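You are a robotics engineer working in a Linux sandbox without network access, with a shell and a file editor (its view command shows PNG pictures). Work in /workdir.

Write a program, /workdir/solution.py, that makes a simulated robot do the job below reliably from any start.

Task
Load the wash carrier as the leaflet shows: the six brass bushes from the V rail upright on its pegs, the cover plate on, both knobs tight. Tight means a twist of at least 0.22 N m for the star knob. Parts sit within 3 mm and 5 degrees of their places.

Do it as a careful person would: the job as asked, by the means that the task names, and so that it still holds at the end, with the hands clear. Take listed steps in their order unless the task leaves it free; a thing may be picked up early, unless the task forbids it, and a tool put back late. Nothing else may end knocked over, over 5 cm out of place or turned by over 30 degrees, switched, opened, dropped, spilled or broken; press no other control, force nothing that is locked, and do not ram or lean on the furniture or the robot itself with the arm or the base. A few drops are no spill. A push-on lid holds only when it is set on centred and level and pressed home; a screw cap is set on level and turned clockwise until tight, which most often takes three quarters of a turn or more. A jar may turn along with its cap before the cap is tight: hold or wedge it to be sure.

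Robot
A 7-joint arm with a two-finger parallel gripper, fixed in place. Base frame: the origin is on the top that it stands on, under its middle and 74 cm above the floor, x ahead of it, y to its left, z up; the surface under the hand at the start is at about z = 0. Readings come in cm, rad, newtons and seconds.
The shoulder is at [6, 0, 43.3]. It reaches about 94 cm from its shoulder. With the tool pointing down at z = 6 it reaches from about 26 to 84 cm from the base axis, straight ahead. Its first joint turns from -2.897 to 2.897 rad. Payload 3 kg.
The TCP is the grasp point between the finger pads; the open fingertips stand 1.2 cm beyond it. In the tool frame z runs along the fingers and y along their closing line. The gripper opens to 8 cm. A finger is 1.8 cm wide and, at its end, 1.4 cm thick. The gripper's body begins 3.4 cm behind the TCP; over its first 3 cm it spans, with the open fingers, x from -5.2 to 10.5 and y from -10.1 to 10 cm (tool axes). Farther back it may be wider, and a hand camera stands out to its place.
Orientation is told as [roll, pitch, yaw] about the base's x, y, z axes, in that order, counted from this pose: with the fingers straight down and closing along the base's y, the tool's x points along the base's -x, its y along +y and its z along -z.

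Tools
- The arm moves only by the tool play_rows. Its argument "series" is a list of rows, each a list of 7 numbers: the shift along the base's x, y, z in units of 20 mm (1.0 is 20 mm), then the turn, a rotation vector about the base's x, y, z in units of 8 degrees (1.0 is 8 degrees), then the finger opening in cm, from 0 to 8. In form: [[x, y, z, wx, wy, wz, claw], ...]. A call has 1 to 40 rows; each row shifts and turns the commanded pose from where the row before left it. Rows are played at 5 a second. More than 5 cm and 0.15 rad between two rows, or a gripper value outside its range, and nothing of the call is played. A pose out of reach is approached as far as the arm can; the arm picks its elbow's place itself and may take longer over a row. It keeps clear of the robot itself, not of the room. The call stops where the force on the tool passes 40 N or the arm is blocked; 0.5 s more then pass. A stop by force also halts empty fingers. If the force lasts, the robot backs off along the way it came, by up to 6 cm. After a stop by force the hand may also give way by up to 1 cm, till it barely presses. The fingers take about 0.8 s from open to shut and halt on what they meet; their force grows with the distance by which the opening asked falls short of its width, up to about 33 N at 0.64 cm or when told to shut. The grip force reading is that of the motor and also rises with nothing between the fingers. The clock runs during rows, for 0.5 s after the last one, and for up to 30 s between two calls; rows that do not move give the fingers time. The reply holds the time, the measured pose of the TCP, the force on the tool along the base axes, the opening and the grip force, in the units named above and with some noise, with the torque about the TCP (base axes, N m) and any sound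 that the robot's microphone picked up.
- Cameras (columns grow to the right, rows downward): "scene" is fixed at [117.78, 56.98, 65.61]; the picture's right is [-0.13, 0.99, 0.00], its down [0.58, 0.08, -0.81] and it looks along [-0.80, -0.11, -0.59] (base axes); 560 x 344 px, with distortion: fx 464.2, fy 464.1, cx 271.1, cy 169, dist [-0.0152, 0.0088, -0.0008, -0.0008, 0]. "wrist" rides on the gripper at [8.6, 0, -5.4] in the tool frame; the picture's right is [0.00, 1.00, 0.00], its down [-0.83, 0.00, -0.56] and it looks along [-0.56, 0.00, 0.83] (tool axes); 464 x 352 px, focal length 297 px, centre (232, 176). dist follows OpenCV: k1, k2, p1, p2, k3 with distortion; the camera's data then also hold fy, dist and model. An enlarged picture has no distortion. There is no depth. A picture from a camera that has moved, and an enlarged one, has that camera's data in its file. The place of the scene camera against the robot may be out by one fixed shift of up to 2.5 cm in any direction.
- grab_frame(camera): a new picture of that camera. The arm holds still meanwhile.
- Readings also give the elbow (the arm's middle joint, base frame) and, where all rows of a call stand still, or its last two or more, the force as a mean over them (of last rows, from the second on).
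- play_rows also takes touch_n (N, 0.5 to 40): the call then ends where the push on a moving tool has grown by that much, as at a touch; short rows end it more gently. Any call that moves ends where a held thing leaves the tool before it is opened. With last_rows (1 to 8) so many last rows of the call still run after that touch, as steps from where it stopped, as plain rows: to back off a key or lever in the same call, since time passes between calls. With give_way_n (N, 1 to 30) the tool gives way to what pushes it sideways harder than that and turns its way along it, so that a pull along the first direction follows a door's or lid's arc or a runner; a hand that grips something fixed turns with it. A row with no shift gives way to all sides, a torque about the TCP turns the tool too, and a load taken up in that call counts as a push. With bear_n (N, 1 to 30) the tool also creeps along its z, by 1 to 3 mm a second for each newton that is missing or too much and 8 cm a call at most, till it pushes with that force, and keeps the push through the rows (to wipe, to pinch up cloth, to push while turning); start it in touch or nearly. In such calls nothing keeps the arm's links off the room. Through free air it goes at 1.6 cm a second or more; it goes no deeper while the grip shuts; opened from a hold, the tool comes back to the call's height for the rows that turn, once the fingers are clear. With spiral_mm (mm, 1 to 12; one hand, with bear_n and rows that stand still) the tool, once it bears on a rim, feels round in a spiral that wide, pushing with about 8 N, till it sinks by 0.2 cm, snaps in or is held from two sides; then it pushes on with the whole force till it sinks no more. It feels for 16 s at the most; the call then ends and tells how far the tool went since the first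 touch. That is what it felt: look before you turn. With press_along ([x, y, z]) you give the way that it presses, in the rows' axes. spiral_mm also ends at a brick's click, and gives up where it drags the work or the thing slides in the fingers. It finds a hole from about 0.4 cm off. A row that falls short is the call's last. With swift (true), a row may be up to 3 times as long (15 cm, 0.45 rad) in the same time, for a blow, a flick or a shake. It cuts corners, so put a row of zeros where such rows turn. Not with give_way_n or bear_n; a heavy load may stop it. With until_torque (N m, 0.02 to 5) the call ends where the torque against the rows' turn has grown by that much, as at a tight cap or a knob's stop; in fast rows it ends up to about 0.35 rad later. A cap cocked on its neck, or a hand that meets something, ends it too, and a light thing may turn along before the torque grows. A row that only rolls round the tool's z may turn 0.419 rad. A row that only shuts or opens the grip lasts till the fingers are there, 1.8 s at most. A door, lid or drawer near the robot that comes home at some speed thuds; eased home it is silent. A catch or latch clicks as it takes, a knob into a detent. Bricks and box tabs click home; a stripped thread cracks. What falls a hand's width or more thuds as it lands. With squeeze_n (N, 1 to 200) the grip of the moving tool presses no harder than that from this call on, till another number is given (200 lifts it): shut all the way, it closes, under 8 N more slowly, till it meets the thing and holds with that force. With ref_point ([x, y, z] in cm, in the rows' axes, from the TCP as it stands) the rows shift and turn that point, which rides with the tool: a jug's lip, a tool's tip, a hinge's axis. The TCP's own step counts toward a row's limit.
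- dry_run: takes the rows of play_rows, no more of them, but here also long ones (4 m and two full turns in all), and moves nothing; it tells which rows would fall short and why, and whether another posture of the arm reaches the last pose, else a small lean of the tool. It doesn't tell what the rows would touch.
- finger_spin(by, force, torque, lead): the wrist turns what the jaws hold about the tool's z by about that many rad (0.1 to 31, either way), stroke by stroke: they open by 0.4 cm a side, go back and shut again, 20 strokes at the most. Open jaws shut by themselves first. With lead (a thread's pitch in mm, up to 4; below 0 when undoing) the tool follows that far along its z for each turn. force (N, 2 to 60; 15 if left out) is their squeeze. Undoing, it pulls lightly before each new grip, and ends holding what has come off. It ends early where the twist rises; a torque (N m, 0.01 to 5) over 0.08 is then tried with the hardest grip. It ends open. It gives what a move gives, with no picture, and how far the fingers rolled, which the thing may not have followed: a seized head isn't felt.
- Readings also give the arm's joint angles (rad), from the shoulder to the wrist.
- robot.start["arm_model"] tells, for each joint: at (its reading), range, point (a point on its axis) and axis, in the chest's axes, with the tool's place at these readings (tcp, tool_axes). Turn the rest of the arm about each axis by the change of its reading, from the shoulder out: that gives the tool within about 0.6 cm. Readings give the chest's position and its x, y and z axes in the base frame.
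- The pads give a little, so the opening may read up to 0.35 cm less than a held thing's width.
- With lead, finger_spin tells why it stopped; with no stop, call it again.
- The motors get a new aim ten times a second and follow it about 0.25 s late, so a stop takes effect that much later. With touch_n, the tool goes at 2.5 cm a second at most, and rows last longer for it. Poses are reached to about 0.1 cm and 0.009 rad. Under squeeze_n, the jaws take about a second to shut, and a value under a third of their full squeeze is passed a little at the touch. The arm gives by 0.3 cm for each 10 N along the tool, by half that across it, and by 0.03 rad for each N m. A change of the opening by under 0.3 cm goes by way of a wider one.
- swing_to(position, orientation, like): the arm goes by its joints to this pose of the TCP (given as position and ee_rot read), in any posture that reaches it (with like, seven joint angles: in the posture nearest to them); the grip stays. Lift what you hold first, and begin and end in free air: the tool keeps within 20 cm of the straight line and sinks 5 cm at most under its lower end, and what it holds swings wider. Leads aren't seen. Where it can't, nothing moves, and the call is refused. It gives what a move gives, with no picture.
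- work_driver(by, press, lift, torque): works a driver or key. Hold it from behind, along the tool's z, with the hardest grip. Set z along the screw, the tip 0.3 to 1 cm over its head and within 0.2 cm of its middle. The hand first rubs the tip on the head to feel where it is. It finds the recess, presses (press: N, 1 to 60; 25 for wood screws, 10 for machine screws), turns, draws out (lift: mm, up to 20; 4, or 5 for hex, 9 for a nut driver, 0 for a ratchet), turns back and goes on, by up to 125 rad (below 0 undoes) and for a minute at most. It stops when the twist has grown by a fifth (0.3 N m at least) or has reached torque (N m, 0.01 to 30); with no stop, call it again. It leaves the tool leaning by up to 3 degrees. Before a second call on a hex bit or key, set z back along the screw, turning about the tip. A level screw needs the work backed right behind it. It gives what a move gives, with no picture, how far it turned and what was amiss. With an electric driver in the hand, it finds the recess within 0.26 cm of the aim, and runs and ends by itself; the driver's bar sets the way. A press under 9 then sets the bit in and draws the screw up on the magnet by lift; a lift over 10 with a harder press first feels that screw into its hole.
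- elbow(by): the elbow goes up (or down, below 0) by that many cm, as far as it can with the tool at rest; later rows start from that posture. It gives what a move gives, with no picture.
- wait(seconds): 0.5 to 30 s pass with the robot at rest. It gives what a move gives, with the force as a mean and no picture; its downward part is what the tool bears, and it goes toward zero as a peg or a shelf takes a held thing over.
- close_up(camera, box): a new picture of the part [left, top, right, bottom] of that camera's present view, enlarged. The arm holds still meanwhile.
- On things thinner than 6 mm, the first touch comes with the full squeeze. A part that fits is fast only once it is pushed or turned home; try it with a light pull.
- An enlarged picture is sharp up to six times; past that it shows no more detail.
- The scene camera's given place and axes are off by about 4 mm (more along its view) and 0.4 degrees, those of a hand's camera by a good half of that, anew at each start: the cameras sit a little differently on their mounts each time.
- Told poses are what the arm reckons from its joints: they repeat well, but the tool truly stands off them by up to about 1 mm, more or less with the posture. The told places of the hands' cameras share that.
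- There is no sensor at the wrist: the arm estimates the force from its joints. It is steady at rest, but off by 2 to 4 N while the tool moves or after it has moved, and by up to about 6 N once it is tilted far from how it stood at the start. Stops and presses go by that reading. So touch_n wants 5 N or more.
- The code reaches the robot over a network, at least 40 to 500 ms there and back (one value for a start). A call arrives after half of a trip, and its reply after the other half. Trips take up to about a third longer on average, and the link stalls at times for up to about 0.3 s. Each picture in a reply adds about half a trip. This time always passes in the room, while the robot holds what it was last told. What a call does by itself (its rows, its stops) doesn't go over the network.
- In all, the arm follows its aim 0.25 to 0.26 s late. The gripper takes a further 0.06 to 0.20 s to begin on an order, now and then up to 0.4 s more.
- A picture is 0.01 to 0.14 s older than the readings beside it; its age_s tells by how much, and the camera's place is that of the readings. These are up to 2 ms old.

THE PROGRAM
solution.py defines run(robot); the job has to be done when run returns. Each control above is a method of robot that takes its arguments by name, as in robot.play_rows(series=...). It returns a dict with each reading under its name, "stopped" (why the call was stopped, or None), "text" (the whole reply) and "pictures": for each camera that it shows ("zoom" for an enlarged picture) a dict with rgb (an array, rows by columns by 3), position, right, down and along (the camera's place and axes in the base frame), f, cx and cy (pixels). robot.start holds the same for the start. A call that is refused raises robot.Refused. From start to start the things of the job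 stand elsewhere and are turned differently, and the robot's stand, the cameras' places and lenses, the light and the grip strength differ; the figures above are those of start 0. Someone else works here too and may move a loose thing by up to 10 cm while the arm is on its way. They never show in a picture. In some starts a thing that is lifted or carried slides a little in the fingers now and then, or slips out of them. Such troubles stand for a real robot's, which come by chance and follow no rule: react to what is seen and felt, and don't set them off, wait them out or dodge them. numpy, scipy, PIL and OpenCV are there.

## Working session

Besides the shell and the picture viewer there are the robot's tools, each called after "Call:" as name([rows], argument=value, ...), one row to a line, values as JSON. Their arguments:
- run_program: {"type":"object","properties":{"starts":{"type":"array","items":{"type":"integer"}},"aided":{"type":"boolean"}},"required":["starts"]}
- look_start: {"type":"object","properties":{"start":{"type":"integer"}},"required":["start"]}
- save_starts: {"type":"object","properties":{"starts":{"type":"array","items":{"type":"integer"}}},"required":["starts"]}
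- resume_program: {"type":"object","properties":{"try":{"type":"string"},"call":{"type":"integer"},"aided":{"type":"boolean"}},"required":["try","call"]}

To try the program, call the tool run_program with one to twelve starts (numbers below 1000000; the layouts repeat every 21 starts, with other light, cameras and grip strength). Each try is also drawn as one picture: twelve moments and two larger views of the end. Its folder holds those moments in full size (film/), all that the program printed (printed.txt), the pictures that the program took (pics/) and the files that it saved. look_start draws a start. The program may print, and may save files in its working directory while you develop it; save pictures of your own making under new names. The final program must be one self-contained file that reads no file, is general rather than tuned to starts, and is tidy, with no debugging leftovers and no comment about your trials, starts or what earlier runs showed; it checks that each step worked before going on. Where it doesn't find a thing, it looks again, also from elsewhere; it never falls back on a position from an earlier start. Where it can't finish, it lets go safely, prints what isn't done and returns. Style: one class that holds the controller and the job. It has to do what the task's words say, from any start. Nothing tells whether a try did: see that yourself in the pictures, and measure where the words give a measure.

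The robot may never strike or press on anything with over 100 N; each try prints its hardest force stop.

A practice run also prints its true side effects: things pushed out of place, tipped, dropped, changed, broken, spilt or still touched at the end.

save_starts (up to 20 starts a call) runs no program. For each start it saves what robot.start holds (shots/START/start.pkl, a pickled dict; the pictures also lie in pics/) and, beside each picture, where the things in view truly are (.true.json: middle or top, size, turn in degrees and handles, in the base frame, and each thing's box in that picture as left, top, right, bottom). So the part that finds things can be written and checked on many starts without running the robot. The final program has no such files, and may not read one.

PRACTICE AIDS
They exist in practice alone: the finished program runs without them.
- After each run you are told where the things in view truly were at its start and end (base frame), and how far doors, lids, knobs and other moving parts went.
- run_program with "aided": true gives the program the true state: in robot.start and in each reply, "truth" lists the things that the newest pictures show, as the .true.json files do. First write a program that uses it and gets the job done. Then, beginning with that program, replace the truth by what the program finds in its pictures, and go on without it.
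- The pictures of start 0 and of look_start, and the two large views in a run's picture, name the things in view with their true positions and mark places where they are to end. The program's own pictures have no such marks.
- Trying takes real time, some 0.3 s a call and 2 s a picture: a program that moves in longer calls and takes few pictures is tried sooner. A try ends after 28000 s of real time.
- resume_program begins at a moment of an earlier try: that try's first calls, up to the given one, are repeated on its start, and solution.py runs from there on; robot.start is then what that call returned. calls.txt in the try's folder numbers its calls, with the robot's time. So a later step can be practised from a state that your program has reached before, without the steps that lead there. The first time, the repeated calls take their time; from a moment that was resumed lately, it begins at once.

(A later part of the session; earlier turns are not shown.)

```bash
cd /workdir && cat src/40_job.py src/41_cover.py
```

```text
    # ------------------------------------------------------------------ holding things

    def take(self, name, position, up=UP, **options):
        """Shuts the fingers on a thing, which they centre and square, and checks by their gap that they hold it."""
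        self.grip(0, **options)
        self.need(abs(self.gap - WIDTH[name]) < 0.5, f'the fingers did not shut properly on the {name}')
        up = unit(self.tool[:3, :3].T @ up * (1, 0, 1))
        self.holding = name
        self.hold(pose(place(inverse(self.tool), position) * (1, 0, 1), np.c_[np.cross((0, 1, 0), up), (0, 1, 0), up]))

    def hold(self, held):
        """Notes the pose of the thing in the hand, in the tool's axes."""
        self.held, self.load = held, place(held, SURFACE[self.holding])

    def release(self, opening):
        self.holding, self.held, self.load = None, None, np.zeros((0, 3))
        self.grip(opening)

    def measure_held(self):
        """Corrects by a picture where the thing sits between the pads, if it is recognised."""
        if self.holding == 'knob':
            parts, doubt = self.knob_parts(), (0.2, 0.03, 0.15, 0, 0, 0.2)
            view = self.close_up(place(self.tool @ self.held, STAR_MIDDLE), 3.0)
            across_sight = unit(np.cross((0, 1, 0), self.camera_on_tool[:3, 3]))
            slides = np.array([pose(across_sight * way) for way in span(1.0, 0.04)])
            guesses = [slides @ self.held @ flat(0, 0, yaw) for yaw in span(30, 5) * DEG]
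        else:
            wall = (self.flank_outline, None) if abs(self.held[2, 2]) > 0.93 else (self.bore_outline, blueness)
            parts, doubt = {'bush': ([(self.rim_outline, shine), wall], (0.3, 0.03, 0.3, 0.01, 0.1, 0)),
                            'cover': ([(self.cover_outline, blueness)], (0.3, 0.05, 0.3, 0.03, 0.1, 0.02))}[self.holding]
            view, slides = self.picture(), spread(pose(), span(1.0, 0.1), [0], span(1.0, 0.2))
            guesses = [pose(rotation=turn((0, 1, 0), pitch)) @ slides @ self.held for pitch in span(0.5, 0.05)]
        thing, score = max((self.best_of([view], parts, self.tool @ frames, 0.12, 20.0) for frames in guesses),
                           key=lambda found: found[1])
        thing, share = self.fit([view], parts, thing, doubt, (0.15, 0.1))
        if self.holding == 'knob':
            thing = thing @ flat(0, 0, -yaw_of(inverse(self.tool @ self.held) @ thing))
        if score > 0.4 and share > 0.3:
            self.hold(inverse(self.tool) @ thing)

    def lower(self, target, careful, beyond=0.0, speed=2.5):
        """Goes down to a pose, the last cm by touch; gives how far above it the tool stopped."""
        if self.tool[2, 3] - target[2, 3] > careful + 0.5 or apart(self.tool, shifted(target, UP * careful))[1] > 0.02:
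            self.need(self.move(shifted(target, UP * careful), speed=7.0), 'the way down was not free')
        self.move(shifted(target, -UP * beyond), speed=speed, touch_n=TOUCH)
        return self.tool[2, 3] - target[2, 3]

    def set_down(self, goal, careful):
        """Lowers the thing in the hand to a pose; gives how far above it the thing stopped."""
        if self.lower(goal @ inverse(self.held), careful, 0.2) > 0.3:
            self.measure_held()
        return (self.tool @ self.held)[2, 3] - goal[2, 3]

    def press_home(self, force, search_mm):
        """Bears down on the thing in the hand, feeling round for the way in, till it sinks no more."""
        self.play([[0.0] * 6 + [self.opening]] * 2, bear_n=force, spiral_mm=search_mm, press_along=[0, 0, -1])

    def is_bare(self, view, spot, radius):
        """Whether a picture shows nothing but the mat round a spot, as far as the thing in the hand lets it."""
        points = np.vstack([ring(share * radius, 0.0, 24, spot) for share in (0.3, 0.7, 1.1)])
        outside = self.uncovered(view, [] if self.held is None else [post(self.tool @ self.held, (0, 0), *BODY[self.holding])])
        pixels = self.project(view, points)
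        seen = self.sample(outside, pixels) > 0.99
        return (self.sample(greenness(view['rgb']), pixels)[seen] < 0.06).sum() < 6

    def standing_option(self, spot, cost, heading):
        """How to stand the thing in the hand on a spot and let go; round a bush the hand then comes upright.

        Where the hand can't lean far enough, the thing is set on its edge, from which it settles by itself. A knob that
        won't settle upright needs room for another grip from the other side.
        """
        radius, lean = BODY[self.holding][0], np.arctan2(self.held[0, 2], -self.held[2, 2])
        short = lean - np.clip(lean, -29 * DEG, MOST_LEAN[self.holding])
        goal = resting(self.holding, flat(*spot, heading) @ pose((-radius, 0, 0), turn((0, 1, 0), -short))
                       @ pose((radius, 0, -BODY[self.holding][1])))
        down = goal @ inverse(self.held)
        if self.holding == 'bush':
            upright = tool_pose((*spot, GRIP_HEIGHT['bush']), heading)
            away = [down @ pose((0, 0, -0.5 - 5 * abs(short))), upright, shifted(upright, UP * 9)]
        else:
            away = [down @ pose((0, 0, -3)), shifted(down @ pose((0, 0, -3)), UP * 9)]
            if abs(short) > 35 * DEG:
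                away.append(tool_pose((*down[:2, 3], 2.5), self.heading(down), (30 if lean > 0 else -42) * DEG))
        return {'cost': cost, 'place': (spot, cost, heading), 'goal': goal,
                'poses': [shifted(down, UP * 9), down, *away]}

    def stand(self, spots):
        """Stands the bush or knob in the hand on one of the spots, as upright as it can, and lets go."""
        name, radius = self.holding, BODY[self.holding][0]
        everywhere = [(spot, cost, heading) for spot, cost in spots for heading in np.arange(16) * np.pi / 8]
        for _ in range(5):
            for places in (self.good_places if name == 'bush' else [], everywhere):
                plans = self.plans([self.standing_option(*one) for one in places], OPENING[name], ('table',))
                if plans and plans[0]['cost'] < 8:
                    break
            self.good_places = [plan['place'] for plan in plans[:16] if name == 'bush']
            plan = self.go(plans)
            self.need(plan, f'there is no place to stand the {name}')
            spot, before = plan['place'][0], self.held
            self.measure_held()
            if not self.is_bare(self.view if name == 'bush' else self.picture(), spot, radius):
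                everywhere = [one for one in everywhere if np.linalg.norm(one[0] - spot) > 2 * radius + 2]
                self.good_places = []
            elif apart(before, self.held)[1] < 6 * DEG:
                break
        plan = self.standing_option(*plan['place'])
        self.need(self.set_down(plan['goal'], 2.5) < 0.7, f'something is in the way of standing the {name}')
        back = self.tool @ inverse(plan['poses'][1]) @ plan['poses'][2]
        if name == 'knob':
            self.release(WIDTH[name] + 0.6)
            self.note(self.robot.wait(seconds=1.0))
        self.release(OPENING[name])
        if name == 'bush':
            self.bushes.insert(0, flat(*spot, plan['place'][2], BUSH_LENGTH / 2))
            self.need(self.move(back, plan['poses'][3]), 'the hand did not come upright')
        else:
            self.knobs.insert(0, plan['goal'])
            self.move(back, plan['poses'][3], speed=6.0)

    # ------------------------------------------------------------------ the bushes

    def load_bush(self, peg):
        self.need(self.bushes, 'a bush is missing')
        if tilt_of(self.bushes[0]) > 45 * DEG:
            self.pick_lying_bush()
            self.stand(self.free_spots(BUSH_RADIUS))
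        else:
            self.reach_standing_bush()
        bush = self.find_rim(self.picture(), self.bushes[0], 1.5)
        self.need(bush is not None, 'the bush does not stand where it was put')
        grasp = tool_pose(bush[:3, 3] + UP * (GRIP_HEIGHT['bush'] - BUSH_LENGTH / 2), self.heading(self.tool))
        if apart(self.tool, grasp)[0] > 0.2:
            self.move(grasp, speed=2.5, touch_n=TOUCH)
        self.take('bush', bush[:3, 3])
        self.bushes.pop(0)
        self.move(shifted(grasp, UP * 9))
        self.set_on_peg(peg)

    @staticmethod
    def heading(tool):
        return np.arctan2(-tool[0, 1], tool[1, 1])

    def find_rim(self, view, bush, reach):
        """The pose of an upright bush within some distance of where it is expected, or None."""
        parts = [(self.rim_outline, shine)]
        bush, score = self.best_of([view], parts, spread(bush, span(reach, 0.1), span(reach, 0.1)), 0.2)
        return self.fit([view], parts, bush, (0.5, 0.5, 0, 0, 0, 0), (0.2, 0.15))[0] if score > 0.45 else None

    def pick_lying_bush(self):
        """Grips the next bush from one end, leaning along it, so that it can be turned upright."""
        options = []
        for bush in self.bushes[0] @ np.array([pose(), pose(rotation=turn((0, 1, 0), np.pi))]):
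            axis = bush[:3, 2]
            for lean, roll in itertools.product((30, 26, 22, 18), (0, -7, 7, -14, 14)):
                grasp = tool_pose(bush[:3, 3] + axis + UP * (0.15 + abs(roll) * 0.01), np.arctan2(-axis[1], -axis[0]),
                                  lean * DEG, roll * DEG) @ pose((0, 0, -0.3))
                options.append({'cost': (30 - lean) * 0.12 + abs(roll) * 0.1, 'bush': bush,
                                'poses': [shifted(grasp, UP * 9), grasp]})
        self.open_to(8.0)
        plan = self.go(self.plans(options, 8.0, ('bush',)))
        self.need(plan, 'the next bush is out of reach')
        view, parts = self.picture(), [(self.rim_outline, None), (self.flank_outline, goldness)]
        bush, score = self.best_of([view], parts, spread(plan['bush'], span(0.5, 0.1), [0], span(1.5, 0.1)), 0.15)
        self.need(score > 0.45, 'the next bush is not where it was')
        bush, _ = self.fit([view], parts, bush, (0.3, 0.05, 1, 0, 0, 0), (0.2, 0.15))
        shift = (bush[:3, 3] - plan['bush'][:3, 3]) * (1, 1, 0)
        above, grasp = (shifted(one, shift) for one in plan['poses'])
        self.need(self.lower(grasp, 3.5) < 0.4, 'the fingers met something beside the bush')
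        self.take('bush', plan['bush'][:3, 3] + shift, bush[:3, 2])
        self.bushes.pop(0)
        self.move(above, speed=7.0)

    def reach_standing_bush(self):
        """Lowers the open hand round the next bush, which stands upright."""
        top = self.bushes[0][:3, 3] + UP * (GRIP_HEIGHT['bush'] - BUSH_LENGTH / 2)
        self.open_to(OPENING['bush'])
        plan = self.go(self.plans([{'cost': 0, 'poses': [tool_pose(top + UP * 8, heading), tool_pose(top, heading)]}
                                   for heading in np.arange(16) * np.pi / 8], self.opening, ('bush',)))
        self.need(plan, 'a standing bush is out of reach')
        bush = self.find_rim(self.picture(), self.bushes[0], 1.5)
        self.need(bush is not None, 'the standing bush is not where it was')
        grasp, self.bushes[0] = shifted(plan['poses'][1], bush[:3, 3] - self.bushes[0][:3, 3]), bush
        self.need(self.lower(grasp, 3.5) < 0.4, 'the fingers met something beside the bush')

    def set_on_peg(self, peg):
        """Lowers the upright bush in the hand onto a peg and checks that it sits there."""
        def tool_at(heading):
            return self.seat(peg) @ flat(0, 0, heading) @ inverse(self.held)

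        plan = self.go(self.plans([{'cost': cost, 'heading': heading, 'poses': [shifted(tool_at(heading), UP * rise), tool_at(heading)]}
                                   for heading in np.arange(8) * np.pi / 4 for rise, cost in ((11, 0), (8.5, 1))],
                                  6.6, ('pegs',)))
        self.need(plan, 'the next peg is out of reach')
        self.measure_held()
        self.need(self.fit_carrier([self.view], hidden_by=[post(self.tool @ self.held, (0, 0), *BODY['bush'])])
                  or any(self.find_rim(self.view, self.seat(other), 0.3) is not None for other in self.filled),
                  'the carrier is not where it was')
        too_high = self.set_down(self.seat(peg) @ flat(0, 0, plan['heading']), 3.8)
        if too_high > 1.3:
            self.move(shifted(self.tool, UP * 7))
        self.need(too_high <= 1.3, 'the bush does not go onto its peg')
        self.release(6.6)
        self.move(shifted(self.tool, UP * 8))
        self.need(self.find_rim(self.picture(), self.seat(peg), 0.3) is not None, 'the bush does not sit on its peg')
        self.filled.append(peg)

    def open_to(self, opening):
        if abs(self.opening - opening) > 0.05:
            self.grip(opening)

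    # ------------------------------------------------------------------ the cover

    def put_cover_on(self):
        for _ in range(4):
            self.locate_cover()
            plans = self.plans(self.cover_options(), OPENING['cover'], ('handle',))
            if plans:
                break
            self.drag_cover()
        self.need(plans, 'the cover is out of reach')
        if self.cover[2, 3] < COVER_SEAT - 1.0:
            self.check_bushes(self.heading(plans[0]['poses'][-1]))
        self.fetch_cover(plans)
        self.seat_cover()

    def locate_cover(self):
        """Corrects the cover's pose from close by."""
        outward = np.arctan2(*(self.cover[:2, 3] - self.shoulder[:2])[::-1])
        view = self.look_from(place(self.cover, (0, 0, COVER_THICKNESS)), 33, outward + np.pi + span(np.pi, np.pi / 4)[1:],
                              np.array([10, 25, 40]) * DEG)
        self.need(view, 'the cover can not be looked at')
        cover, share = self.fit_cover([view], self.cover, self.cover[2, 3] > 0.5, (1.2, 0.8, 0.4, 0.2))
        self.need(share > 0.55, 'the cover is not where it was')
        self.cover = cover

    @staticmethod
    def handle_grasps():
        """Tool poses on the cover's handle, in the cover's axes, each with a cost."""
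        return [(tool_pose((0, 0, HANDLE_MIDDLE), side, lean * DEG) @ pose((0, 0, -0.3)), 0.02 * abs(lean))
                for side in (0, np.pi) for lean in (0, 12, -12, 24, -24, -34)]

    @staticmethod
    def hole_grasps():
        """Tool poses with the fingertips in two neighbouring holes, in the cover's axes, each with a cost."""
        grasps = []
        for one, other in itertools.permutations(PEGS, 2):
            if np.linalg.norm(other - one) < 9:
                pair = flat(*(one + other) / 2, np.arctan2(*(other - one)[::-1]) + np.pi / 2)
                for lean in np.array([0, 15, -15, 28, -30, -42]) * DEG:
                    corner = 0.9 * np.sin(lean)
                    tips = tool_pose((corner, 0, 0.15 + abs(corner)), 0, lean)
                    grasps.append((pair @ tips @ pose((0, 0, -1.2)), abs(lean)))
        return grasps

    def cover_options(self):
        """Ways to grip the cover and to carry it, level, onto the studs."""
        options = []
        for (grasp, cost), side in itertools.product(self.handle_grasps(), (0, np.pi)):
            start, end = self.cover @ grasp, self.carrier @ flat(0, 0, side, COVER_SEAT) @ grasp
            options.append({'cost': cost + 0.2 * apart(start, end)[1], 'grasp': grasp,
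                            'poses': [shifted(start, UP * 6), start, shifted(start, UP * (COVER_SEAT + 6 - self.cover[2, 3])),
                                      shifted(end, UP * 6), end]})
        return [option for option in options if self.stretch(option['poses'][1]) < LONGEST_STRETCH]

    def nearer_place(self):
        """The pose to which the cover can be slid so that the arm can lift it level."""
        inward = unit((self.shoulder - self.cover[:3, 3]) * (1, 1, 0))
        places = spread(self.cover, span(10, 1), span(10, 1), [0], [0], [0], span(0.45, 0.15))
        shifts = places[:, :3, 3] - self.cover[:3, 3]
        places = places[shifts @ inward > 0.5 * np.linalg.norm(shifts, axis=1)]
        stretch = np.min([self.stretch(places @ grasp) for grasp, cost in self.handle_grasps() if cost < 0.6], 0)
        costs = (3 * np.maximum(stretch - LONGEST_STRETCH + 1.2, 0)
                 + np.array([apart(self.cover, one) for one in places]) @ (0.1, 1.5))
        solids = self.solids(('table', 'plate', 'handle'))
        ways = np.array([[between(self.cover, one, share) for share in (0.3, 0.65, 1)] for one in places])
        room = self.room(ways.reshape(-1, 4, 4), SURFACE['cover'], solids).reshape(-1, 3).min(1)
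        least = min(0.4, self.room([self.cover], SURFACE['cover'], solids)[0] - 0.05)
        costs += 1.5 * np.maximum(1.5 - room, 0) + 99 * (room < least)
        self.need(costs.min() < 99, 'there is no room to slide the cover nearer')
        return places[costs.argmin()]

    def reach_cover(self, plans, opening):
        """Lowers the open fingers to the cover by one of the plans; gives that plan."""
        self.open_to(opening)
        plan = self.go(plans)
        self.need(plan, 'the cover is out of reach')
        cover, share = self.fit_cover([self.picture()], self.cover, self.cover[2, 3] > 0.5, (0.5, 0.3, 0.2))
        self.need(share > 0.5, 'the cover is not where it was')
        self.cover = cover
        self.need(self.lower(cover @ plan['grasp'], 2.5) < 0.4, 'the fingers met something on their way to the cover')
        return plan

    def drag_cover(self):
        """Slides the cover nearer with the fingertips in two of its holes."""
        nearer = self.nearer_place()
        for share in (1.0, 0.5, 0.25):
            goal = between(self.cover, nearer, share)
            options = [{'cost': cost, 'grasp': grasp,
                        'poses': [shifted(self.cover @ grasp, UP * 5), self.cover @ grasp, goal @ grasp]}
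                       for grasp, cost in self.hole_grasps()]
            plans = self.plans(options, OPENING['holes'], ('plate', 'table'))
            if plans:
                break
        plan = self.reach_cover(plans, OPENING['holes'])
        self.move(goal @ plan['grasp'], speed=2.5, spin=0.15, touch_n=25)
        self.cover = level(self.tool @ inverse(plan['grasp']))
        self.move(shifted(self.tool, UP * 7), speed=6.0)

    def check_bushes(self, heading):
        """Looks from above, with the hand at a heading, where exactly the carrier is and whether it is fully loaded."""
        view = self.look_from(place(self.carrier, (0, 0, CARRIER_TOP)), 31, heading + np.array([0, 1, -1, 2]) * np.pi / 2, cost=2.0)
        self.need(view and self.fit_carrier([view]), 'the carrier is not where it was')
        self.filled = [peg for peg in self.filled if self.find_rim(view, self.seat(peg), 0.3) is not None]
        self.need(len(self.filled) == len(PEGS), 'not all bushes sit on their pegs')

    def fetch_cover(self, plans):
        """Brings the cover over the studs."""
        plan = self.reach_cover(plans, OPENING['cover'])
        self.take('cover', self.cover[:3, 3], self.cover[:3, 2])
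        self.move(shifted(self.tool, UP * 2), speed=3.0)
        self.need(self.move(*plan['poses'][2:4], speed=9.0), 'the cover could not be carried over the studs')

    def seat_cover(self):
        """Lowers the cover over the studs onto the bushes, lets go and checks how it lies."""
        for twist in np.array([0, 0.6, -0.6, 0]) * DEG:
            self.measure_held()
            side = np.pi * (abs(wrap(yaw_of(self.tool @ self.held) - yaw_of(self.carrier))) > np.pi / 2)
            seat = self.carrier @ flat(0, 0, side + twist, COVER_SEAT)
            if self.set_down(seat, 3.0) > 0.3:
                self.press_home(12, 3)
            self.measure_held()
            if self.is_seated(self.tool @ self.held):
                self.release(OPENING['cover'])
                self.cover = seat
                self.move(shifted(self.tool, UP * 8))
                self.check_cover()
                return
            self.move(shifted(self.tool, UP * (COVER_SEAT + 6 - (self.tool @ self.held)[2, 3])), speed=4.0)
        raise RuntimeError('the cover does not go over the studs')

    @staticmethod
    def is_seated(cover):
        """Whether both ends of the cover are at the height of the bushes."""
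        return np.abs(place(cover, np.c_[STUDS, (0, 0)])[:, 2] - COVER_SEAT).max() < 0.6

    def check_cover(self):
        """Looks from above whether the cover lies on the bushes, and corrects the carrier's place by it."""
        self.cover_on = False
        view = self.look_from(self.cover[:3, 3], 31, self.heading(self.tool) + np.arange(4) * np.pi / 2, cost=1.0)
        self.need(view, 'the cover can not be looked at')
        cover, share = self.fit_cover([view], self.cover, True)
        self.need(share > 0.6 and self.is_seated(cover), 'the cover does not lie on the bushes')
        self.cover, self.cover_on = cover, True
        self.carrier = flat(*cover[:2, 3], yaw_of(self.carrier) + wrap(yaw_of(cover) - yaw_of(self.carrier), np.pi))
```

```bash
cd /workdir && cat src/42_knob.py src/49_work.py src/90_run.py src/dev_tail.py; cat dev_main.py
```

```text
    # ------------------------------------------------------------------ the knobs

    def put_knob_on(self, stud):
        """Puts the next knob on a stud; one that has fallen over is first stood upright on the table."""
        self.need(self.knobs, 'a knob is missing')
        for other, place_of_stud in enumerate(STUDS):
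            if np.linalg.norm(place(inverse(self.carrier), self.knobs[0][:3, 3]) - (*place_of_stud, KNOB_START)) < 1.3:
                self.knobs.pop(0)
                return self.note_knob_on(other)
        for _ in range(5):
            self.locate_knob()
            upright = tilt_of(self.knobs[0]) < 20 * DEG
            self.pick_knob()
            if upright:
                return self.start_knob(stud)
            self.stand(self.knob_spots())
        raise RuntimeError('a knob does not come to stand upright')

    def knob_spots(self):
        """Free spots for a knob, best out of the cover's way."""
        inward = unit((self.shoulder - self.cover[:3, 3]) * (1, 1, 0))
        cover_way = [block(shifted(self.cover, inward * way), (*np.negative(COVER_HALF), 0), (*COVER_HALF, 1))
                     for way in (0, 8)]
        return [(spot, cost + 0.5 * max(0, 7 - distance_to(cover_way, np.array([[*spot, 0]]))[0]))
                for spot, cost in self.free_spots(KNOB_RADIUS + 1.5)]

    def park_knobs(self):
        """Moves each knob that the loaded carrier would hem in to a free spot."""
        self.parking_tries[len(self.filled)] -= 1
        loaded = copy.copy(self)
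        loaded.filled, loaded.knobs_on = range(len(PEGS)), range(len(STUDS))
        loaded.bushes, loaded.cover = [], shifted(self.carrier, UP * COVER_SEAT)
        for _ in range(len(self.knobs)):
            loaded.knobs = self.knobs
            later = min([plan['cost'] for plan in loaded.knob_plans(0.7)], default=99)
            if later > 5.0 and min([plan['cost'] for plan in self.knob_plans(0.3)], default=99) < later - 0.5:
                self.locate_knob()
                self.pick_knob()
                self.stand(self.knob_spots())
            self.knobs.append(self.knobs.pop(0))
        self.parking_tries[len(self.filled)] = 0

    def recognise_knob(self, view, guesses, reach):
        """Finds a knob that rests about as in one of the guesses; gives its pose and how well it fits, up to 1."""
        shifts, parts = spread(pose(), span(reach, 0.15), span(reach, 0.15)), self.knob_parts()
        knob, score = max((self.best_of([view], parts, shifts @ guess, 0.15, 25.0) for guess in guesses),
                          key=lambda found: found[1])
        floor, tipping = place(knob, SURFACE['knob'])[:, 2].min(), 0.08 * (abs(knob[2, 2]) < 0.9)
        knob, share = self.fit([view], parts, knob, (0.2, 0.2, 0.1, tipping, tipping, 0.2), (0.2, 0.12, 0.08),
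                               self.solids(('table', 'knob')))
        sight = place(knob, STAR_MIDDLE) - self.eye(view)[:3, 3]
        return shifted(knob, sight / sight[2] * (resting('knob', knob, floor) - knob)[2, 3]), (score + share) / 2

    def locate_knob(self):
        """Finds from close by, if need be from a second place, where and on which side the next knob rests."""
        middle = place(self.knobs[0], STAR_MIDDLE)
        floor = (COVER_SEAT + COVER_THICKNESS) * (middle[2] > COVER_SEAT)
        rests = [[resting('knob', flat(*middle[:2], heading * DEG) @ pose(rotation=turn((0, 1, 0), tilt * DEG))
                          @ flat(0, 0, spin * DEG, -STAR_MIDDLE[2]), floor)
                  for heading in (range(0, 360, 15) if tilt % 180 else range(0, 30, 10)) for spin in (0, 30)]
                 for tilt in (0, 45, 90, 180)]
        for distance in (24, 34):
            if self.look_from(middle, distance, slants=np.array([0, 15, 30, 42]) * DEG):
                view = self.close_up(middle, 4.5)
                knob, quality = max((self.recognise_knob(view, guesses, 2.0) for guesses in rests),
                                    key=lambda found: found[1] + 0.08 * (found[0][2, 2] < -0.9))
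                if quality > 0.72:
                    self.knobs[0] = knob
                    return
        self.false_knobs.append(self.knobs.pop(0)[:3, 3])
        raise RuntimeError('what looked like a knob is none, or has been moved')

    def knob_plans(self, least=0.15):
        """Ways to grip the next knob with the fingertips just above what it rests on.

        An upright knob is best gripped upright and across its flats, any other with a lean that helps to right it.
        """
        knob, tilt = self.knobs[0], tilt_of(self.knobs[0])
        foot = np.r_[place(knob, STAR_MIDDLE)[:2], place(knob, SURFACE['knob'])[:, 2].min()]
        if abs(knob[2, 2]) > 0.9:
            headings = yaw_of(knob) + np.arange(36) * 10 * DEG
        else:
            headings = np.arctan2(knob[1, 2], knob[0, 2]) + np.array([0, 8, -8, 180, 188, 172]) * DEG
        grasps = []
        for heading, lean, aside in itertools.product(headings, LEANS, (0, 0.5, -0.5)):
            height = 0.3 + 1.2 * np.cos(lean) + 0.9 * abs(np.sin(lean))
            grasp = flat(*foot[:2], heading, foot[2]) @ tool_pose((aside, 0, height), 0, lean)
            needed = np.arctan2(*(knob[:3, 2] @ grasp[:3, :3] * (1, 0, -1))[::2])
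            if tilt < 20 * DEG:
                cost = 1.7 * abs(lean) + 0.5 * (lean != 0) + 1.5 * abs(wrap(heading - yaw_of(knob), np.pi / 3))
            else:
                cost = 12 * abs(needed - np.clip(needed, -29 * DEG, MOST_LEAN['knob'])) + abs(knob[:3, 2] @ grasp[:3, 1])
            grasps.append((grasp, cost + 3 * abs(aside)))
        room = self.room([grasp for grasp, _ in grasps], self.hand_body[::3], self.solids(('knob',)))
        grasps = sorted((one for one, gap in zip(grasps, room) if gap > least), key=lambda one: one[1])
        options = []
        for grasp, cost in grasps[:250]:
            back = -grasp[:3, 2]
            for first, second in ((back * 3 + UP * 1.5, UP), (UP * 4.5, UP), (back * 4.5, back), (back * (5, 5, 2), UP)):
                near = shifted(grasp, first)
                options.append({'cost': cost, 'poses': [shifted(near, second * 9), near, grasp]})
        return self.plans(options, OPENING['knob'], ('knob', 'table'), least=least)

    def pick_knob(self):
        """Lifts the next knob, after a last look at it unless something stands between it and the camera."""
        self.open_to(OPENING['knob'])
        plan = self.go(self.knob_plans(), 12)
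        self.need(plan, 'the next knob is out of reach')
        above, near, grasp = plan['poses']
        self.need(self.move(near, speed=6.0, touch_n=20), 'the way down to the knob was not free')
        view = self.close_up(place(self.knobs[0], STAR_MIDDLE), 3.4)
        knob, quality = self.recognise_knob(view, self.knobs[:1], 1.0)
        showing = self.in_sight(view, place(self.knobs[0], STAR + STAR_MIDDLE), self.solids(('knob', 'table'))).mean()
        if quality < 0.7 and showing < 0.6:
            knob, quality = self.knobs[0], 1.0
        if quality > 0.6:
            grasp = shifted(grasp, (knob - self.knobs[0])[:3, 3] * (1, 1, 0))
            self.move(grasp, speed=2.5, touch_n=TOUCH)
            if apart(self.tool, grasp)[0] < 0.5:
                self.take('knob', knob[:3, 3], knob[:3, 2])
                self.knobs.pop(0)
        self.move(near, above, speed=6.0)
        self.need(self.holding, 'the knob could not be gripped')

    def start_knob(self, stud):
        """Sets the knob in the hand on a stud, down to the start of the thread, lets go and checks that it stays."""
        starts = [self.carrier @ flat(*STUDS[stud], heading, KNOB_START) for heading in np.arange(16) * np.pi / 8]
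        options = [{'cost': 0, 'start': start,
                    'poses': [shifted(start, UP * rise) @ inverse(self.held) for rise in (5, 0)]} for start in starts]
        plan = self.go(self.plans(options, OPENING['knob'], ('plate',)))
        self.need(plan, 'the stud is out of reach')
        for search_mm in (3, 5, 7):
            self.measure_held()
            touch = self.lower(plan['start'] @ inverse(self.held), 1.6, 0.45, 1.2)
            if touch > 0.35:
                self.press_home(10, search_mm)
            if -0.35 < (self.tool @ self.held)[2, 3] - KNOB_START < max(0.4, touch - 0.5):
                self.release(OPENING['knob'])
                self.move(shifted(self.tool, UP * 5))
                return self.note_knob_on(stud)
            self.move(shifted(self.tool, UP * 5))
        raise RuntimeError('the knob does not go onto its stud')

    def look_at_knob(self, axes, shifts):
        """Takes the open hand over a stud; gives the axis that suited it and the pose of the knob on the stud.

        An axis is a level pose on the carrier, which also sets the hand's heading. The knob is sought by these shifts.
        """
        stroke = [tool_pose((0, 0, KNOB_SEAT + GRIP_HEIGHT['knob'] + rise), heading)
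                  for rise, heading in ((5.5, 0), (0, 0), (0, -1.5))]
        options = [{'cost': 0, 'axis': axis, 'poses': list(self.carrier @ axis @ stroke)} for axis in axes]
        self.open_to(OPENING['knob'])
        plan = self.go(self.plans(options, self.opening, ('studs',)))
        self.need(plan, 'the stud is out of reach')
        knob = shifted(self.carrier @ plan['axis'], UP * KNOB_START)
        view = self.close_up(place(knob, UP * (KNOB_HEIGHT - 0.4)), 3.0)
        parts, doubt = self.knob_parts(), [0.5 * np.ptp(values) for values in shifts] + [0, 0, 0.2]
        knob, _ = self.best_of([view], parts, spread(knob, *shifts, [0], [0], np.arange(-6, 6) * 5 * DEG), 0.1, 30)
        knob, share = self.fit([view], parts, knob, doubt, (0.15, 0.08))
        self.need(share > 0.6, 'the knob does not show on its stud')
        return plan['axis'], knob

    def note_knob_on(self, stud):
        """Checks that a knob has come onto a stud, and notes the stud's axis by it: later looks then give its height."""
        axes = [flat(*STUDS[stud], heading) for heading in np.arange(16) * np.pi / 8]
        axis, knob = self.look_at_knob(axes, (span(0.48, 0.06), span(0.48, 0.06), [0]))
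        self.stud_axes[stud] = flat(*place(inverse(self.carrier), knob[:3, 3])[:2], yaw_of(axis))
        self.knobs_on.append(stud)

    def knob_on(self, stud):
        """The pose of the knob on a stud."""
        return self.look_at_knob([self.stud_axes[stud]], ([0], span(0.3, 0.06), span(0.72, 0.06) - 0.4))[1]

    def spin(self, knob, angle, force):
        """Lowers the hand round a knob, turns it clockwise and lifts the hand; tells whether no force stopped it."""
        self.need(self.lower(tool_pose(place(knob, UP * GRIP_HEIGHT['knob']), self.heading(self.tool)), 3.5) < 0.4,
                  'the fingers met something beside the knob')
        self.note(self.robot.finger_spin(by=float(angle), force=force, torque=TWIST, lead=THREAD_PITCH * 10))
        unhindered = not self.stopped or 'twist' in self.stopped
        self.grip(OPENING['knob'])
        self.move(shifted(self.tool, UP * 4))
        return unhindered

    def run_down(self, stud):
        """Spins a knob down to just above the cover: tightened on its own it would tip the cover over the bushes."""
        for _ in range(7):
            knob = self.knob_on(stud)
            way = knob[2, 3] - KNOB_SEAT - 0.13
            if way < 0.06:
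                return
            self.spin(knob, min(2 * np.pi * way / THREAD_PITCH, 16), 15)
        raise RuntimeError('the knob does not take its thread')

    def tighten(self, stud):
        """Turns a knob with the hardest grip till it gives no more.

        Each try asks for an odd number of half points of the star, so that a knob that follows looks turned.
        """
        knob = self.knob_on(stud)
        for _ in range(8):
            unhindered = self.spin(knob, 9 * np.pi / 6, 60)
            before, knob = knob, self.knob_on(stud)
            turned = abs(wrap(yaw_of(knob) - yaw_of(before), np.pi / 3)) > 6 * DEG
            if unhindered and not turned and knob[2, 3] < KNOB_SEAT + 0.15:
                return
        raise RuntimeError('the knob does not get tight')

    def tighten_knobs(self):
        """Runs both knobs down, tightens them in turn, tries each once more, and checks the cover."""
        for stud in self.knobs_on:
            self.run_down(stud)
        for stud in self.knobs_on[::-1] * 2:
            self.tighten(stud)
        self.check_cover()
        self.tight = True

    # ------------------------------------------------------------------ the job

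    def work(self):
        """Does the job; after a setback it lets go, looks afresh and goes on from what it sees."""
        setbacks = collections.Counter()
        while max(setbacks.values(), default=0) < 5:
            try:
                self.survey()
                while not self.tight:
                    self.next_step()
                print('Done: the bushes stand on their pegs, the cover is on and both knobs are tight.')
                return
            except (RuntimeError, self.robot.Refused) as setback:
                print(f'Setback: {setback}.')
                setbacks[self.still_to_do()] += 1
                self.failed_poses.append(self.aim)
                self.let_go()
        print(f'Not done: {self.still_to_do()}.')

    def next_step(self):
        pegs = [peg for peg in range(len(PEGS)) if peg not in self.filled]
        studs = [stud for stud in range(len(STUDS)) if stud not in self.knobs_on]
        if self.parking_tries.get(len(self.filled)) and not self.cover_on:
            self.park_knobs()
        elif pegs:
            self.load_bush(pegs[0])
        elif not self.cover_on:
            self.put_cover_on()
        elif studs:
            self.put_knob_on(studs[0])
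        else:
            self.tighten_knobs()

    def still_to_do(self):
        return (f'{len(PEGS) - len(self.filled)} bushes to load, {"" if self.cover_on else "the cover to put on, "}'
                f'{len(STUDS) - len(self.knobs_on)} knobs to put on, the knobs to tighten')

    def let_go(self):
        """Puts down what is in the hand, on a free place or else straight below, and lifts the open hand clear."""
        for way in (self.put_back, self.put_down_here):
            with contextlib.suppress(RuntimeError, self.robot.Refused):
                if self.holding:
                    way()
        with contextlib.suppress(self.robot.Refused):
            self.holding = None
            self.release(min(max(self.opening, self.gap + 1.5), 8.0))
            self.move(shifted(self.tool, UP * np.clip(30 - self.tool[2, 3], 0, 10)), speed=6.0, touch_n=20)

    def put_back(self):
        if self.holding != 'cover':
            self.move(shifted(self.tool, UP * np.clip(20 - self.tool[2, 3], 0, 8)), speed=6.0, touch_n=20)
            self.stand(self.free_spots(BODY[self.holding][0]))
            return
        down = level(self.cover, self.cover[2, 3]) @ inverse(self.held)
        rise = COVER_SEAT + 6 - (self.tool @ self.held)[2, 3]
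        self.need(self.move(shifted(self.tool, UP * rise), shifted(down, UP * (COVER_SEAT + 6 - self.cover[2, 3])),
                            speed=8.0), 'the cover could not be carried back')
        self.put_down_here()

    def put_down_here(self):
        self.move(shifted(self.tool, -UP * (place(self.tool, self.load)[:, 2].min() + 0.2)), speed=2.5, touch_n=TOUCH)
        self.release(OPENING[self.holding])


def run(robot):
    CarrierLoader(robot).work()


import os, pickle, sys, time, traceback
np.set_printoptions(precision=2, suppress=True, linewidth=200)


class Proxy:
    def __init__(self, robot, calls):
        self.r, self.calls, self.start, self.Refused, self.truth = robot, calls, robot.start, robot.Refused, robot.start.get('truth')
        self.log = open('log.txt', 'a', buffering=1)

    def __getattr__(self, name):
        def call(**k):
            self.calls += 1
            f = sys._getframe(1); names = []
            while f and len(names) < 9:
                names.append(f.f_code.co_name); f = f.f_back
            self.who = [n for n in names if n not in ('play', 'move', 'picture', 'go', 'swing', 'as_view', '<lambda>', 'run', 'work', 'attempt', 'do_job')][:2]
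            try:
                r = getattr(self.r, name)(**k)
            except self.Refused as e:
                print(self.calls, name, 'REFUSED', e, file=self.log); raise
            if name in ('grab_frame', 'close_up'):
                self.truth = r.get('truth')
            elif name == 'dry_run':
                if 'fall short' in r['text']: print(self.calls, 'dry', r['text'][:200], file=self.log)
            else:
                opt = {a: b for a, b in k.items() if a not in ('series', 'position', 'orientation', 'like')}
                print(self.calls, '%.0fs' % r['time'], name[:5], '<'.join(self.who), opt or '', 'p', r['position'], 'r', np.array(r['ee_rot']) / DEG, 'f', r['wrist_force'], 'gap', r['finger_gap'], r['grip_force'], r['stopped'] or '',
                      *[l for l in r['text'].split('\n') if l.split(':')[0] not in r and not l.startswith(('joint', 'chest', 'elbow', 'ee_', 'pos')) and l.strip() and len(l) < 400 and 'truth' not in l], file=self.log)
            return r
        return call


class Dev(CarrierLoader):
    def pr(self, *a):
        print('   ', *a, file=self.robot.log)

    def as_view(self, picture):
        v = super().as_view(picture)
        R = self.robot
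        with open('log.pkl', 'ab') as f:
            pickle.dump((f"{R.calls} {'<'.join(getattr(R, 'who', []) if 'who' in R.__dict__ else [])}",
                         {**v, 'rgb': picture['rgb'], 'open': v['open'].astype(bool), 'tool': self.tool, 'state': self.state(False)}, R.truth), f)
        return v

    def state(self, full=True):
        skip = ('robot', 'reply', 'view', 'tool', 'joints', 'gap', 'force', 'stopped') + (() if full else ('mat', 'hand_body'))
        return pickle.loads(pickle.dumps({k: v for k, v in self.__dict__.items() if k not in skip and not callable(v)}))

    def mark(self, name):
        pickle.dump(self.state(), open(f'state_{self.robot.calls}.pkl', 'wb'))
        print(f'== {self.robot.calls} {name}', file=self.robot.log)

    def true(self, word, near):
        T = [t for t in self.robot.truth or [] if word in t['name']]
        if T:
            t = min(T, key=lambda t: np.linalg.norm(t['centre'] - near)); return 'true', t['centre'], t['yaw'], t.get('tilt')
        return ()

    def measure_held(self):
        before = self.held
        super().measure_held(); ok = self.held is not before; w = self.tool @ self.held
        self.pr('held', self.holding, ok, 'moved', self.held[:3, 3] - before[:3, 3], '%.1f' % (apart(before, self.held)[1] / DEG), 'at', w[:3, 3], '%.1f tilt %.1f' % (yaw_of(w) / DEG, tilt_of(w) / DEG), *self.true(self.holding, w[:3, 3]))
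        return ok

    def look_at_knob(self, axes, shifts):
        a, k = super().look_at_knob(axes, shifts)
        self.pr('knob on stud', a[:2, 3], k[:3, 3], 'gap %.2f' % (k[2, 3] - KNOB_SEAT), *self.true('knob', k[:3, 3]), 'cover', *self.true('cover', k[:3, 3]))
        return a, k

    def best_of(self, views, parts, *a, **k):
        r = super().best_of(views, parts, *a, **k)
        if sys._getframe(1).f_code.co_name != '<genexpr>': self.pr('best', sys._getframe(1).f_code.co_name, '%.2f' % r[1])
        return r

    def fit(self, views, parts, frame, *a, **k):
        r = super().fit(views, parts, frame, *a, **k)
        self.pr('fit', sys._getframe(1).f_code.co_name, '%.2f' % r[1], r[0][:3, 3], '%.2f' % (yaw_of(r[0]) / DEG), 'by', r[0][:3, 3] - frame[:3, 3])
        return r

    def plans(self, options, *a, **k):
        t = time.process_time(); r = super().plans(options, *a, **k)
        self.pr('plans', sys._getframe(1).f_code.co_name, len(options), len(r), '%.1fs' % (time.process_time() - t), *(['cost %.1f room %.1f' % (r[0]['cost'], r[0]['room']), r[0]['posture']] if r else []))
        return r

    def need(self, condition, setback):
        if not condition: self.pr('SETBACK', setback)
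        CarrierLoader.need(condition, setback)


for _name in ('survey', 'calibrate', 'load_bush', 'put_cover_on', 'fetch_cover', 'seat_cover', 'put_knob_on', 'start_knob', 'run_down', 'tighten', 'let_go', 'park_knobs', 'tighten_knobs'):
    def _wrap(name):
        def method(self, *a, **k):
            self.mark(f'{name} {a if all(isinstance(x, int) for x in a) else ""}')
            return getattr(CarrierLoader, name)(self, *a, **k)
        return method
    if hasattr(CarrierLoader, _name): setattr(Dev, _name, _wrap(_name))


def run(robot):
    proxy = Proxy(robot, 0)
    resumed = robot.start['time'] > 0
    if resumed:
        proxy.start = {**robot.start, 'pictures': robot.grab_frame(camera='wrist')['pictures']}
    m = Dev(proxy)
    if resumed:
        best = None
        for line in open('/workdir/resume.txt'):
            name, n = line.split(); f = f'/workdir/runs/{name}/state_{n}.pkl'
            s = pickle.load(open(f, 'rb'))
            if np.allclose(s['model_angles'], m.model_angles, atol=1e-3) and np.allclose(s['camera_on_tool'], m.camera_on_tool, atol=0.08): best = f, s, int(n)
        print('state', best[0]); m.__dict__.update({k: v for k, v in best[1].items() if k not in m.__dict__ or type(v) == type(m.__dict__[k]) or m.__dict__[k] is None or v is None}); proxy.calls = best[2] + 1
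    try:
        exec(open('/workdir/dev_main.py').read(), {**globals(), 'm': m, 'resumed': resumed})
    except Exception:
        traceback.print_exc(file=sys.stdout, limit=-3)
CAR = {0: [42.3, 37.1], 1: [23.4, -43.7], 2: [47.4, -12.6], 3: [47.0, -12.0], 4: [25.8, -42.7], 5: [33.9, -39.7], 6: [55.1, -12.3], 7: [48.1, -3.4], 8: [21.2, -49.1], 9: [27.3, -41.2], 10: [49.3, -10.4], 11: [29.3, -40.0], 12: [51.1, -15.1], 13: [29.1, -39.4], 14: [52.7, -3.0], 15: [55.0, -1.1], 16: [44.5, -5.5], 17: [33.9, -40.0], 18: [46.7, -11.5], 19: [44.9, -1.8]}

m.survey()
layout = min(CAR, key=lambda i: np.linalg.norm(CAR[i] - m.carrier[:2, 3]))
CASES = {0: ('bush', 'take', (1,), 3), 1: ('bush', 'take', (1,), 6), 2: ('bush', 'take', (2,), 3), 3: ('bush', 'take', (2,), 7),
         4: ('bush', 'held', (1,), 0), 5: ('bush', 'held', (2,), 0), 6: ('knob', 'take', (1, 2), 3), 7: ('knob', 'take', (1, 2), 5),
         8: ('knob', 'take', (1, 2), 7), 9: ('knob', 'take', (1, 2), 10), 11: ('bush', 'take', (3,), 4), 12: ('knob', 'take', (1, 2, 3, 4), 6)}
thing, when, counts, height = CASES[layout]
print('case', layout, CASES[layout])
count = [0]
def slip():
    count[0] += 1
    if count[0] in counts:
        if height: m.move(shifted(m.tool, UP * height), speed=6.0)
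        m.robot.play_rows(series=[[0] * 6 + [min(8, m.gap + 1.0)]] + [[0, 0, 0.5, 0, 0, 0, min(8, m.gap + 1.0)]] * 3)
        m.note(m.robot.play_rows(series=[[0] * 6 + [0]]))
take, held, step = m.take, m.measure_held, m.next_step
def take2(name, *a, **k):
    take(name, *a, **k)
    if name == thing and when == 'take': slip()
def held2():
    if m.holding == thing and when == 'held': slip()
    held()
def step2():
    if thing == 'bush':
        if len(m.filled) >= 3: m.tight = True
        else: step()
    elif len(m.knobs_on) == 2 or (m.knobs_on and count[0] > max(counts)): m.tight = True
    else: m.put_knob_on(1 - (0 not in m.knobs_on))
m.take, m.measure_held, m.next_step = take2, held2, step2
m.parking_tries = {}
m.work()
```

```bash
cd /workdir && cat tmp/st.py off.py | head -80; grep -n "out of reach" -B14 runs/030_start9/log.txt | cut -c1-220; ls runs/030_start9
```

```text
import sys; sys.path.insert(0,'/workdir')
from off import *
import pickle
def state(run,n):
    m=fresh(int(run.split('start')[1])); m.__dict__.update(pickle.load(open(f'runs/{run}/state_{n}.pkl','rb'))); return m
if __name__=='__main__':
  ims=[]
  for run,n in (('025_start23',253),('025_start26',245),('025_start24',248)):
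    m=state(run,n)
    if m.held is None: m.holding='knob'; m.hold(inverse(tool_pose((0,0,1.6),0,-42*DEG)@pose((0,0,-0.5)))); m.knobs.pop(0)
    m.joints=np.array([0,0.3,0,2.5,0,0.6,0])
    spots=m.free_spots(KNOB_RADIUS); print(run,[(s.round().tolist(),round(float(c),1)) for s,c in spots])
    O=[m.standing_option(s,c,h) for s,c in spots for h in np.arange(16)*np.pi/8]
    S=m.solids()
    tip=m.room([o['poses'][1] for o in O],m.fingers(5.6),S); body=m.room([o['poses'][1] for o in O],m.hand_body,S)
    print(' tip',np.percentile(tip,[10,50,90]),'body',np.percentile(body,[10,50,90]), m.held[:3,3])
    P=m.plans(O,5.6); print(len(P))
    ims.append(cv2.resize(top(m,spots)[60:320,40:400],None,fx=1.3,fy=1.3,interpolation=0))
  lg.save('tmp/s.png',ims,3,1)
import sys; sys.path.insert(0,'/workdir')
import solution as S, fake, numpy as np, lg, cv2, time
from solution import *
np.set_printoptions(precision=2,suppress=True,linewidth=200)
def fresh(i):
    f=fake.Fake(i%21 if i%21<20 else 0,S); m=S.CarrierLoader(f); f.m=m; return m
def old(v,m):
    return {'rgb':v['rgb']*m.gain,'told':v['told'],'focal':float(np.ravel(v['focal'])[0]),'centre':v['centre'],'open':v['open'].astype(np.float32),'tool':v.get('tool')}
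def xyw(f): return None if f is None else np.array([*f[:3,3],yaw_of(f)/DEG])
def draw(m,v,parts,frame,im=None,col=(255,0,0)):
    im=np.clip(v['rgb'],0,255).astype(np.uint8).copy() if im is None else im
    for o in parts:
        e=o(place(inverse(frame),m.eye(v)[:3,3]))
        for p in m.project(v,place(frame,e[:,:3])): cv2.circle(im,tuple(np.clip(p*8,-9999,99999).round().astype(int)),7,col,-1,cv2.LINE_AA,3)
    return im
def top(m,spots=()):
    im=np.zeros((*CHART.shape[:2],3),np.uint8); im[m.mat]=(40,120,60)
    im[distance_to(m.solids(('table','clutter')),CHART+UP*0.3)<0]=(200,200,200)
    if m.clutter: im[distance_to(m.clutter,CHART+UP*0.3)<0]=(200,80,0)
    for k in m.knobs: im[np.linalg.norm(CHART-k[:3,3],axis=2)<2]=(255,0,255)
    for k in m.bushes: im[np.linalg.norm((CHART-k[:3,3])[...,:2],axis=2)<2]=(255,200,0)
    for s,c in spots: im[np.linalg.norm(CHART[...,:2]-s,axis=2)<0.8]=(0,255,255)
    return im
def views(run):
    return lg.load(run)
def restore(run,entry):
    n,v,T=entry; m=fresh(int(run.split('start')[1])); m.__dict__.update(v['state']); m.tool=v['tool']
    v={**v,'rgb':v['rgb']*m.gain,'open':v['open'].astype(np.float32)}; m.view=v
    return m,v
95-    best find_rim 0.05
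96-    best find_rim 0.07
97-    best find_rim 0.03
98-    best find_rim 0.02
99-== 46 put_knob_on (0,)
100-    plans look_from 32 15 0.1s cost 1.6 room 3.6 [-0.42  0.    0.03  2.94  0.88  0.58  0.34]
101-47 104s swing look_from<locate_knob  p [63.07, -25.61, 53.44] r [-12.26 -39.59  -0.23] f [4.4, -0.4, -0.6] gap 1.5 0.1 
102-48 106s swing look_from<locate_knob  p [30.98, -7.07, 16.61] r [ -0.11  27.62 -90.18] f [1.3, -0.7, -0.4] gap 1.5 0.1 
103-    fit recognise_knob 0.99 [30.84 -2.12 -0.02] 22.22 by [-0.01  0.03 -0.02]
104-    fit recognise_knob 0.83 [31.3  -2.23  0.31] -157.13 by [-1.03  0.35 -0.4 ]
105-    fit recognise_knob 0.14 [31.53 -1.95  1.77] -133.96 by [-0.07  0.03 -0.03]
106-    fit recognise_knob 0.68 [30.84 -2.12  2.96] -157.78 by [-0.    0.03  0.76]
107-51 110s play_ grip<open_to  p [31.03, -7.1, 16.62] r [ -0.11  27.5  -90.07] f [1.1, -0.8, -1.5] gap 5.62 0.1 
108-    plans knob_plans 672 161 4.2s cost 3.8 room 1.2 [ 0.29  0.13  0.02  2.95 -1.37  0.54 -0.12]
109:    SETBACK the next knob is out of reach
calls.txt
film
film.png
log.pkl
log.txt
pics
printed.txt
solution.py
state_0.pkl
state_12.pkl
state_20.pkl
state_25.pkl
state_39.pkl
state_41.pkl
state_46.pkl
state_51.pkl
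state_53.pkl
state_58.pkl
state_72.pkl
state_74.pkl
state_80.pkl
state_91.pkl
```

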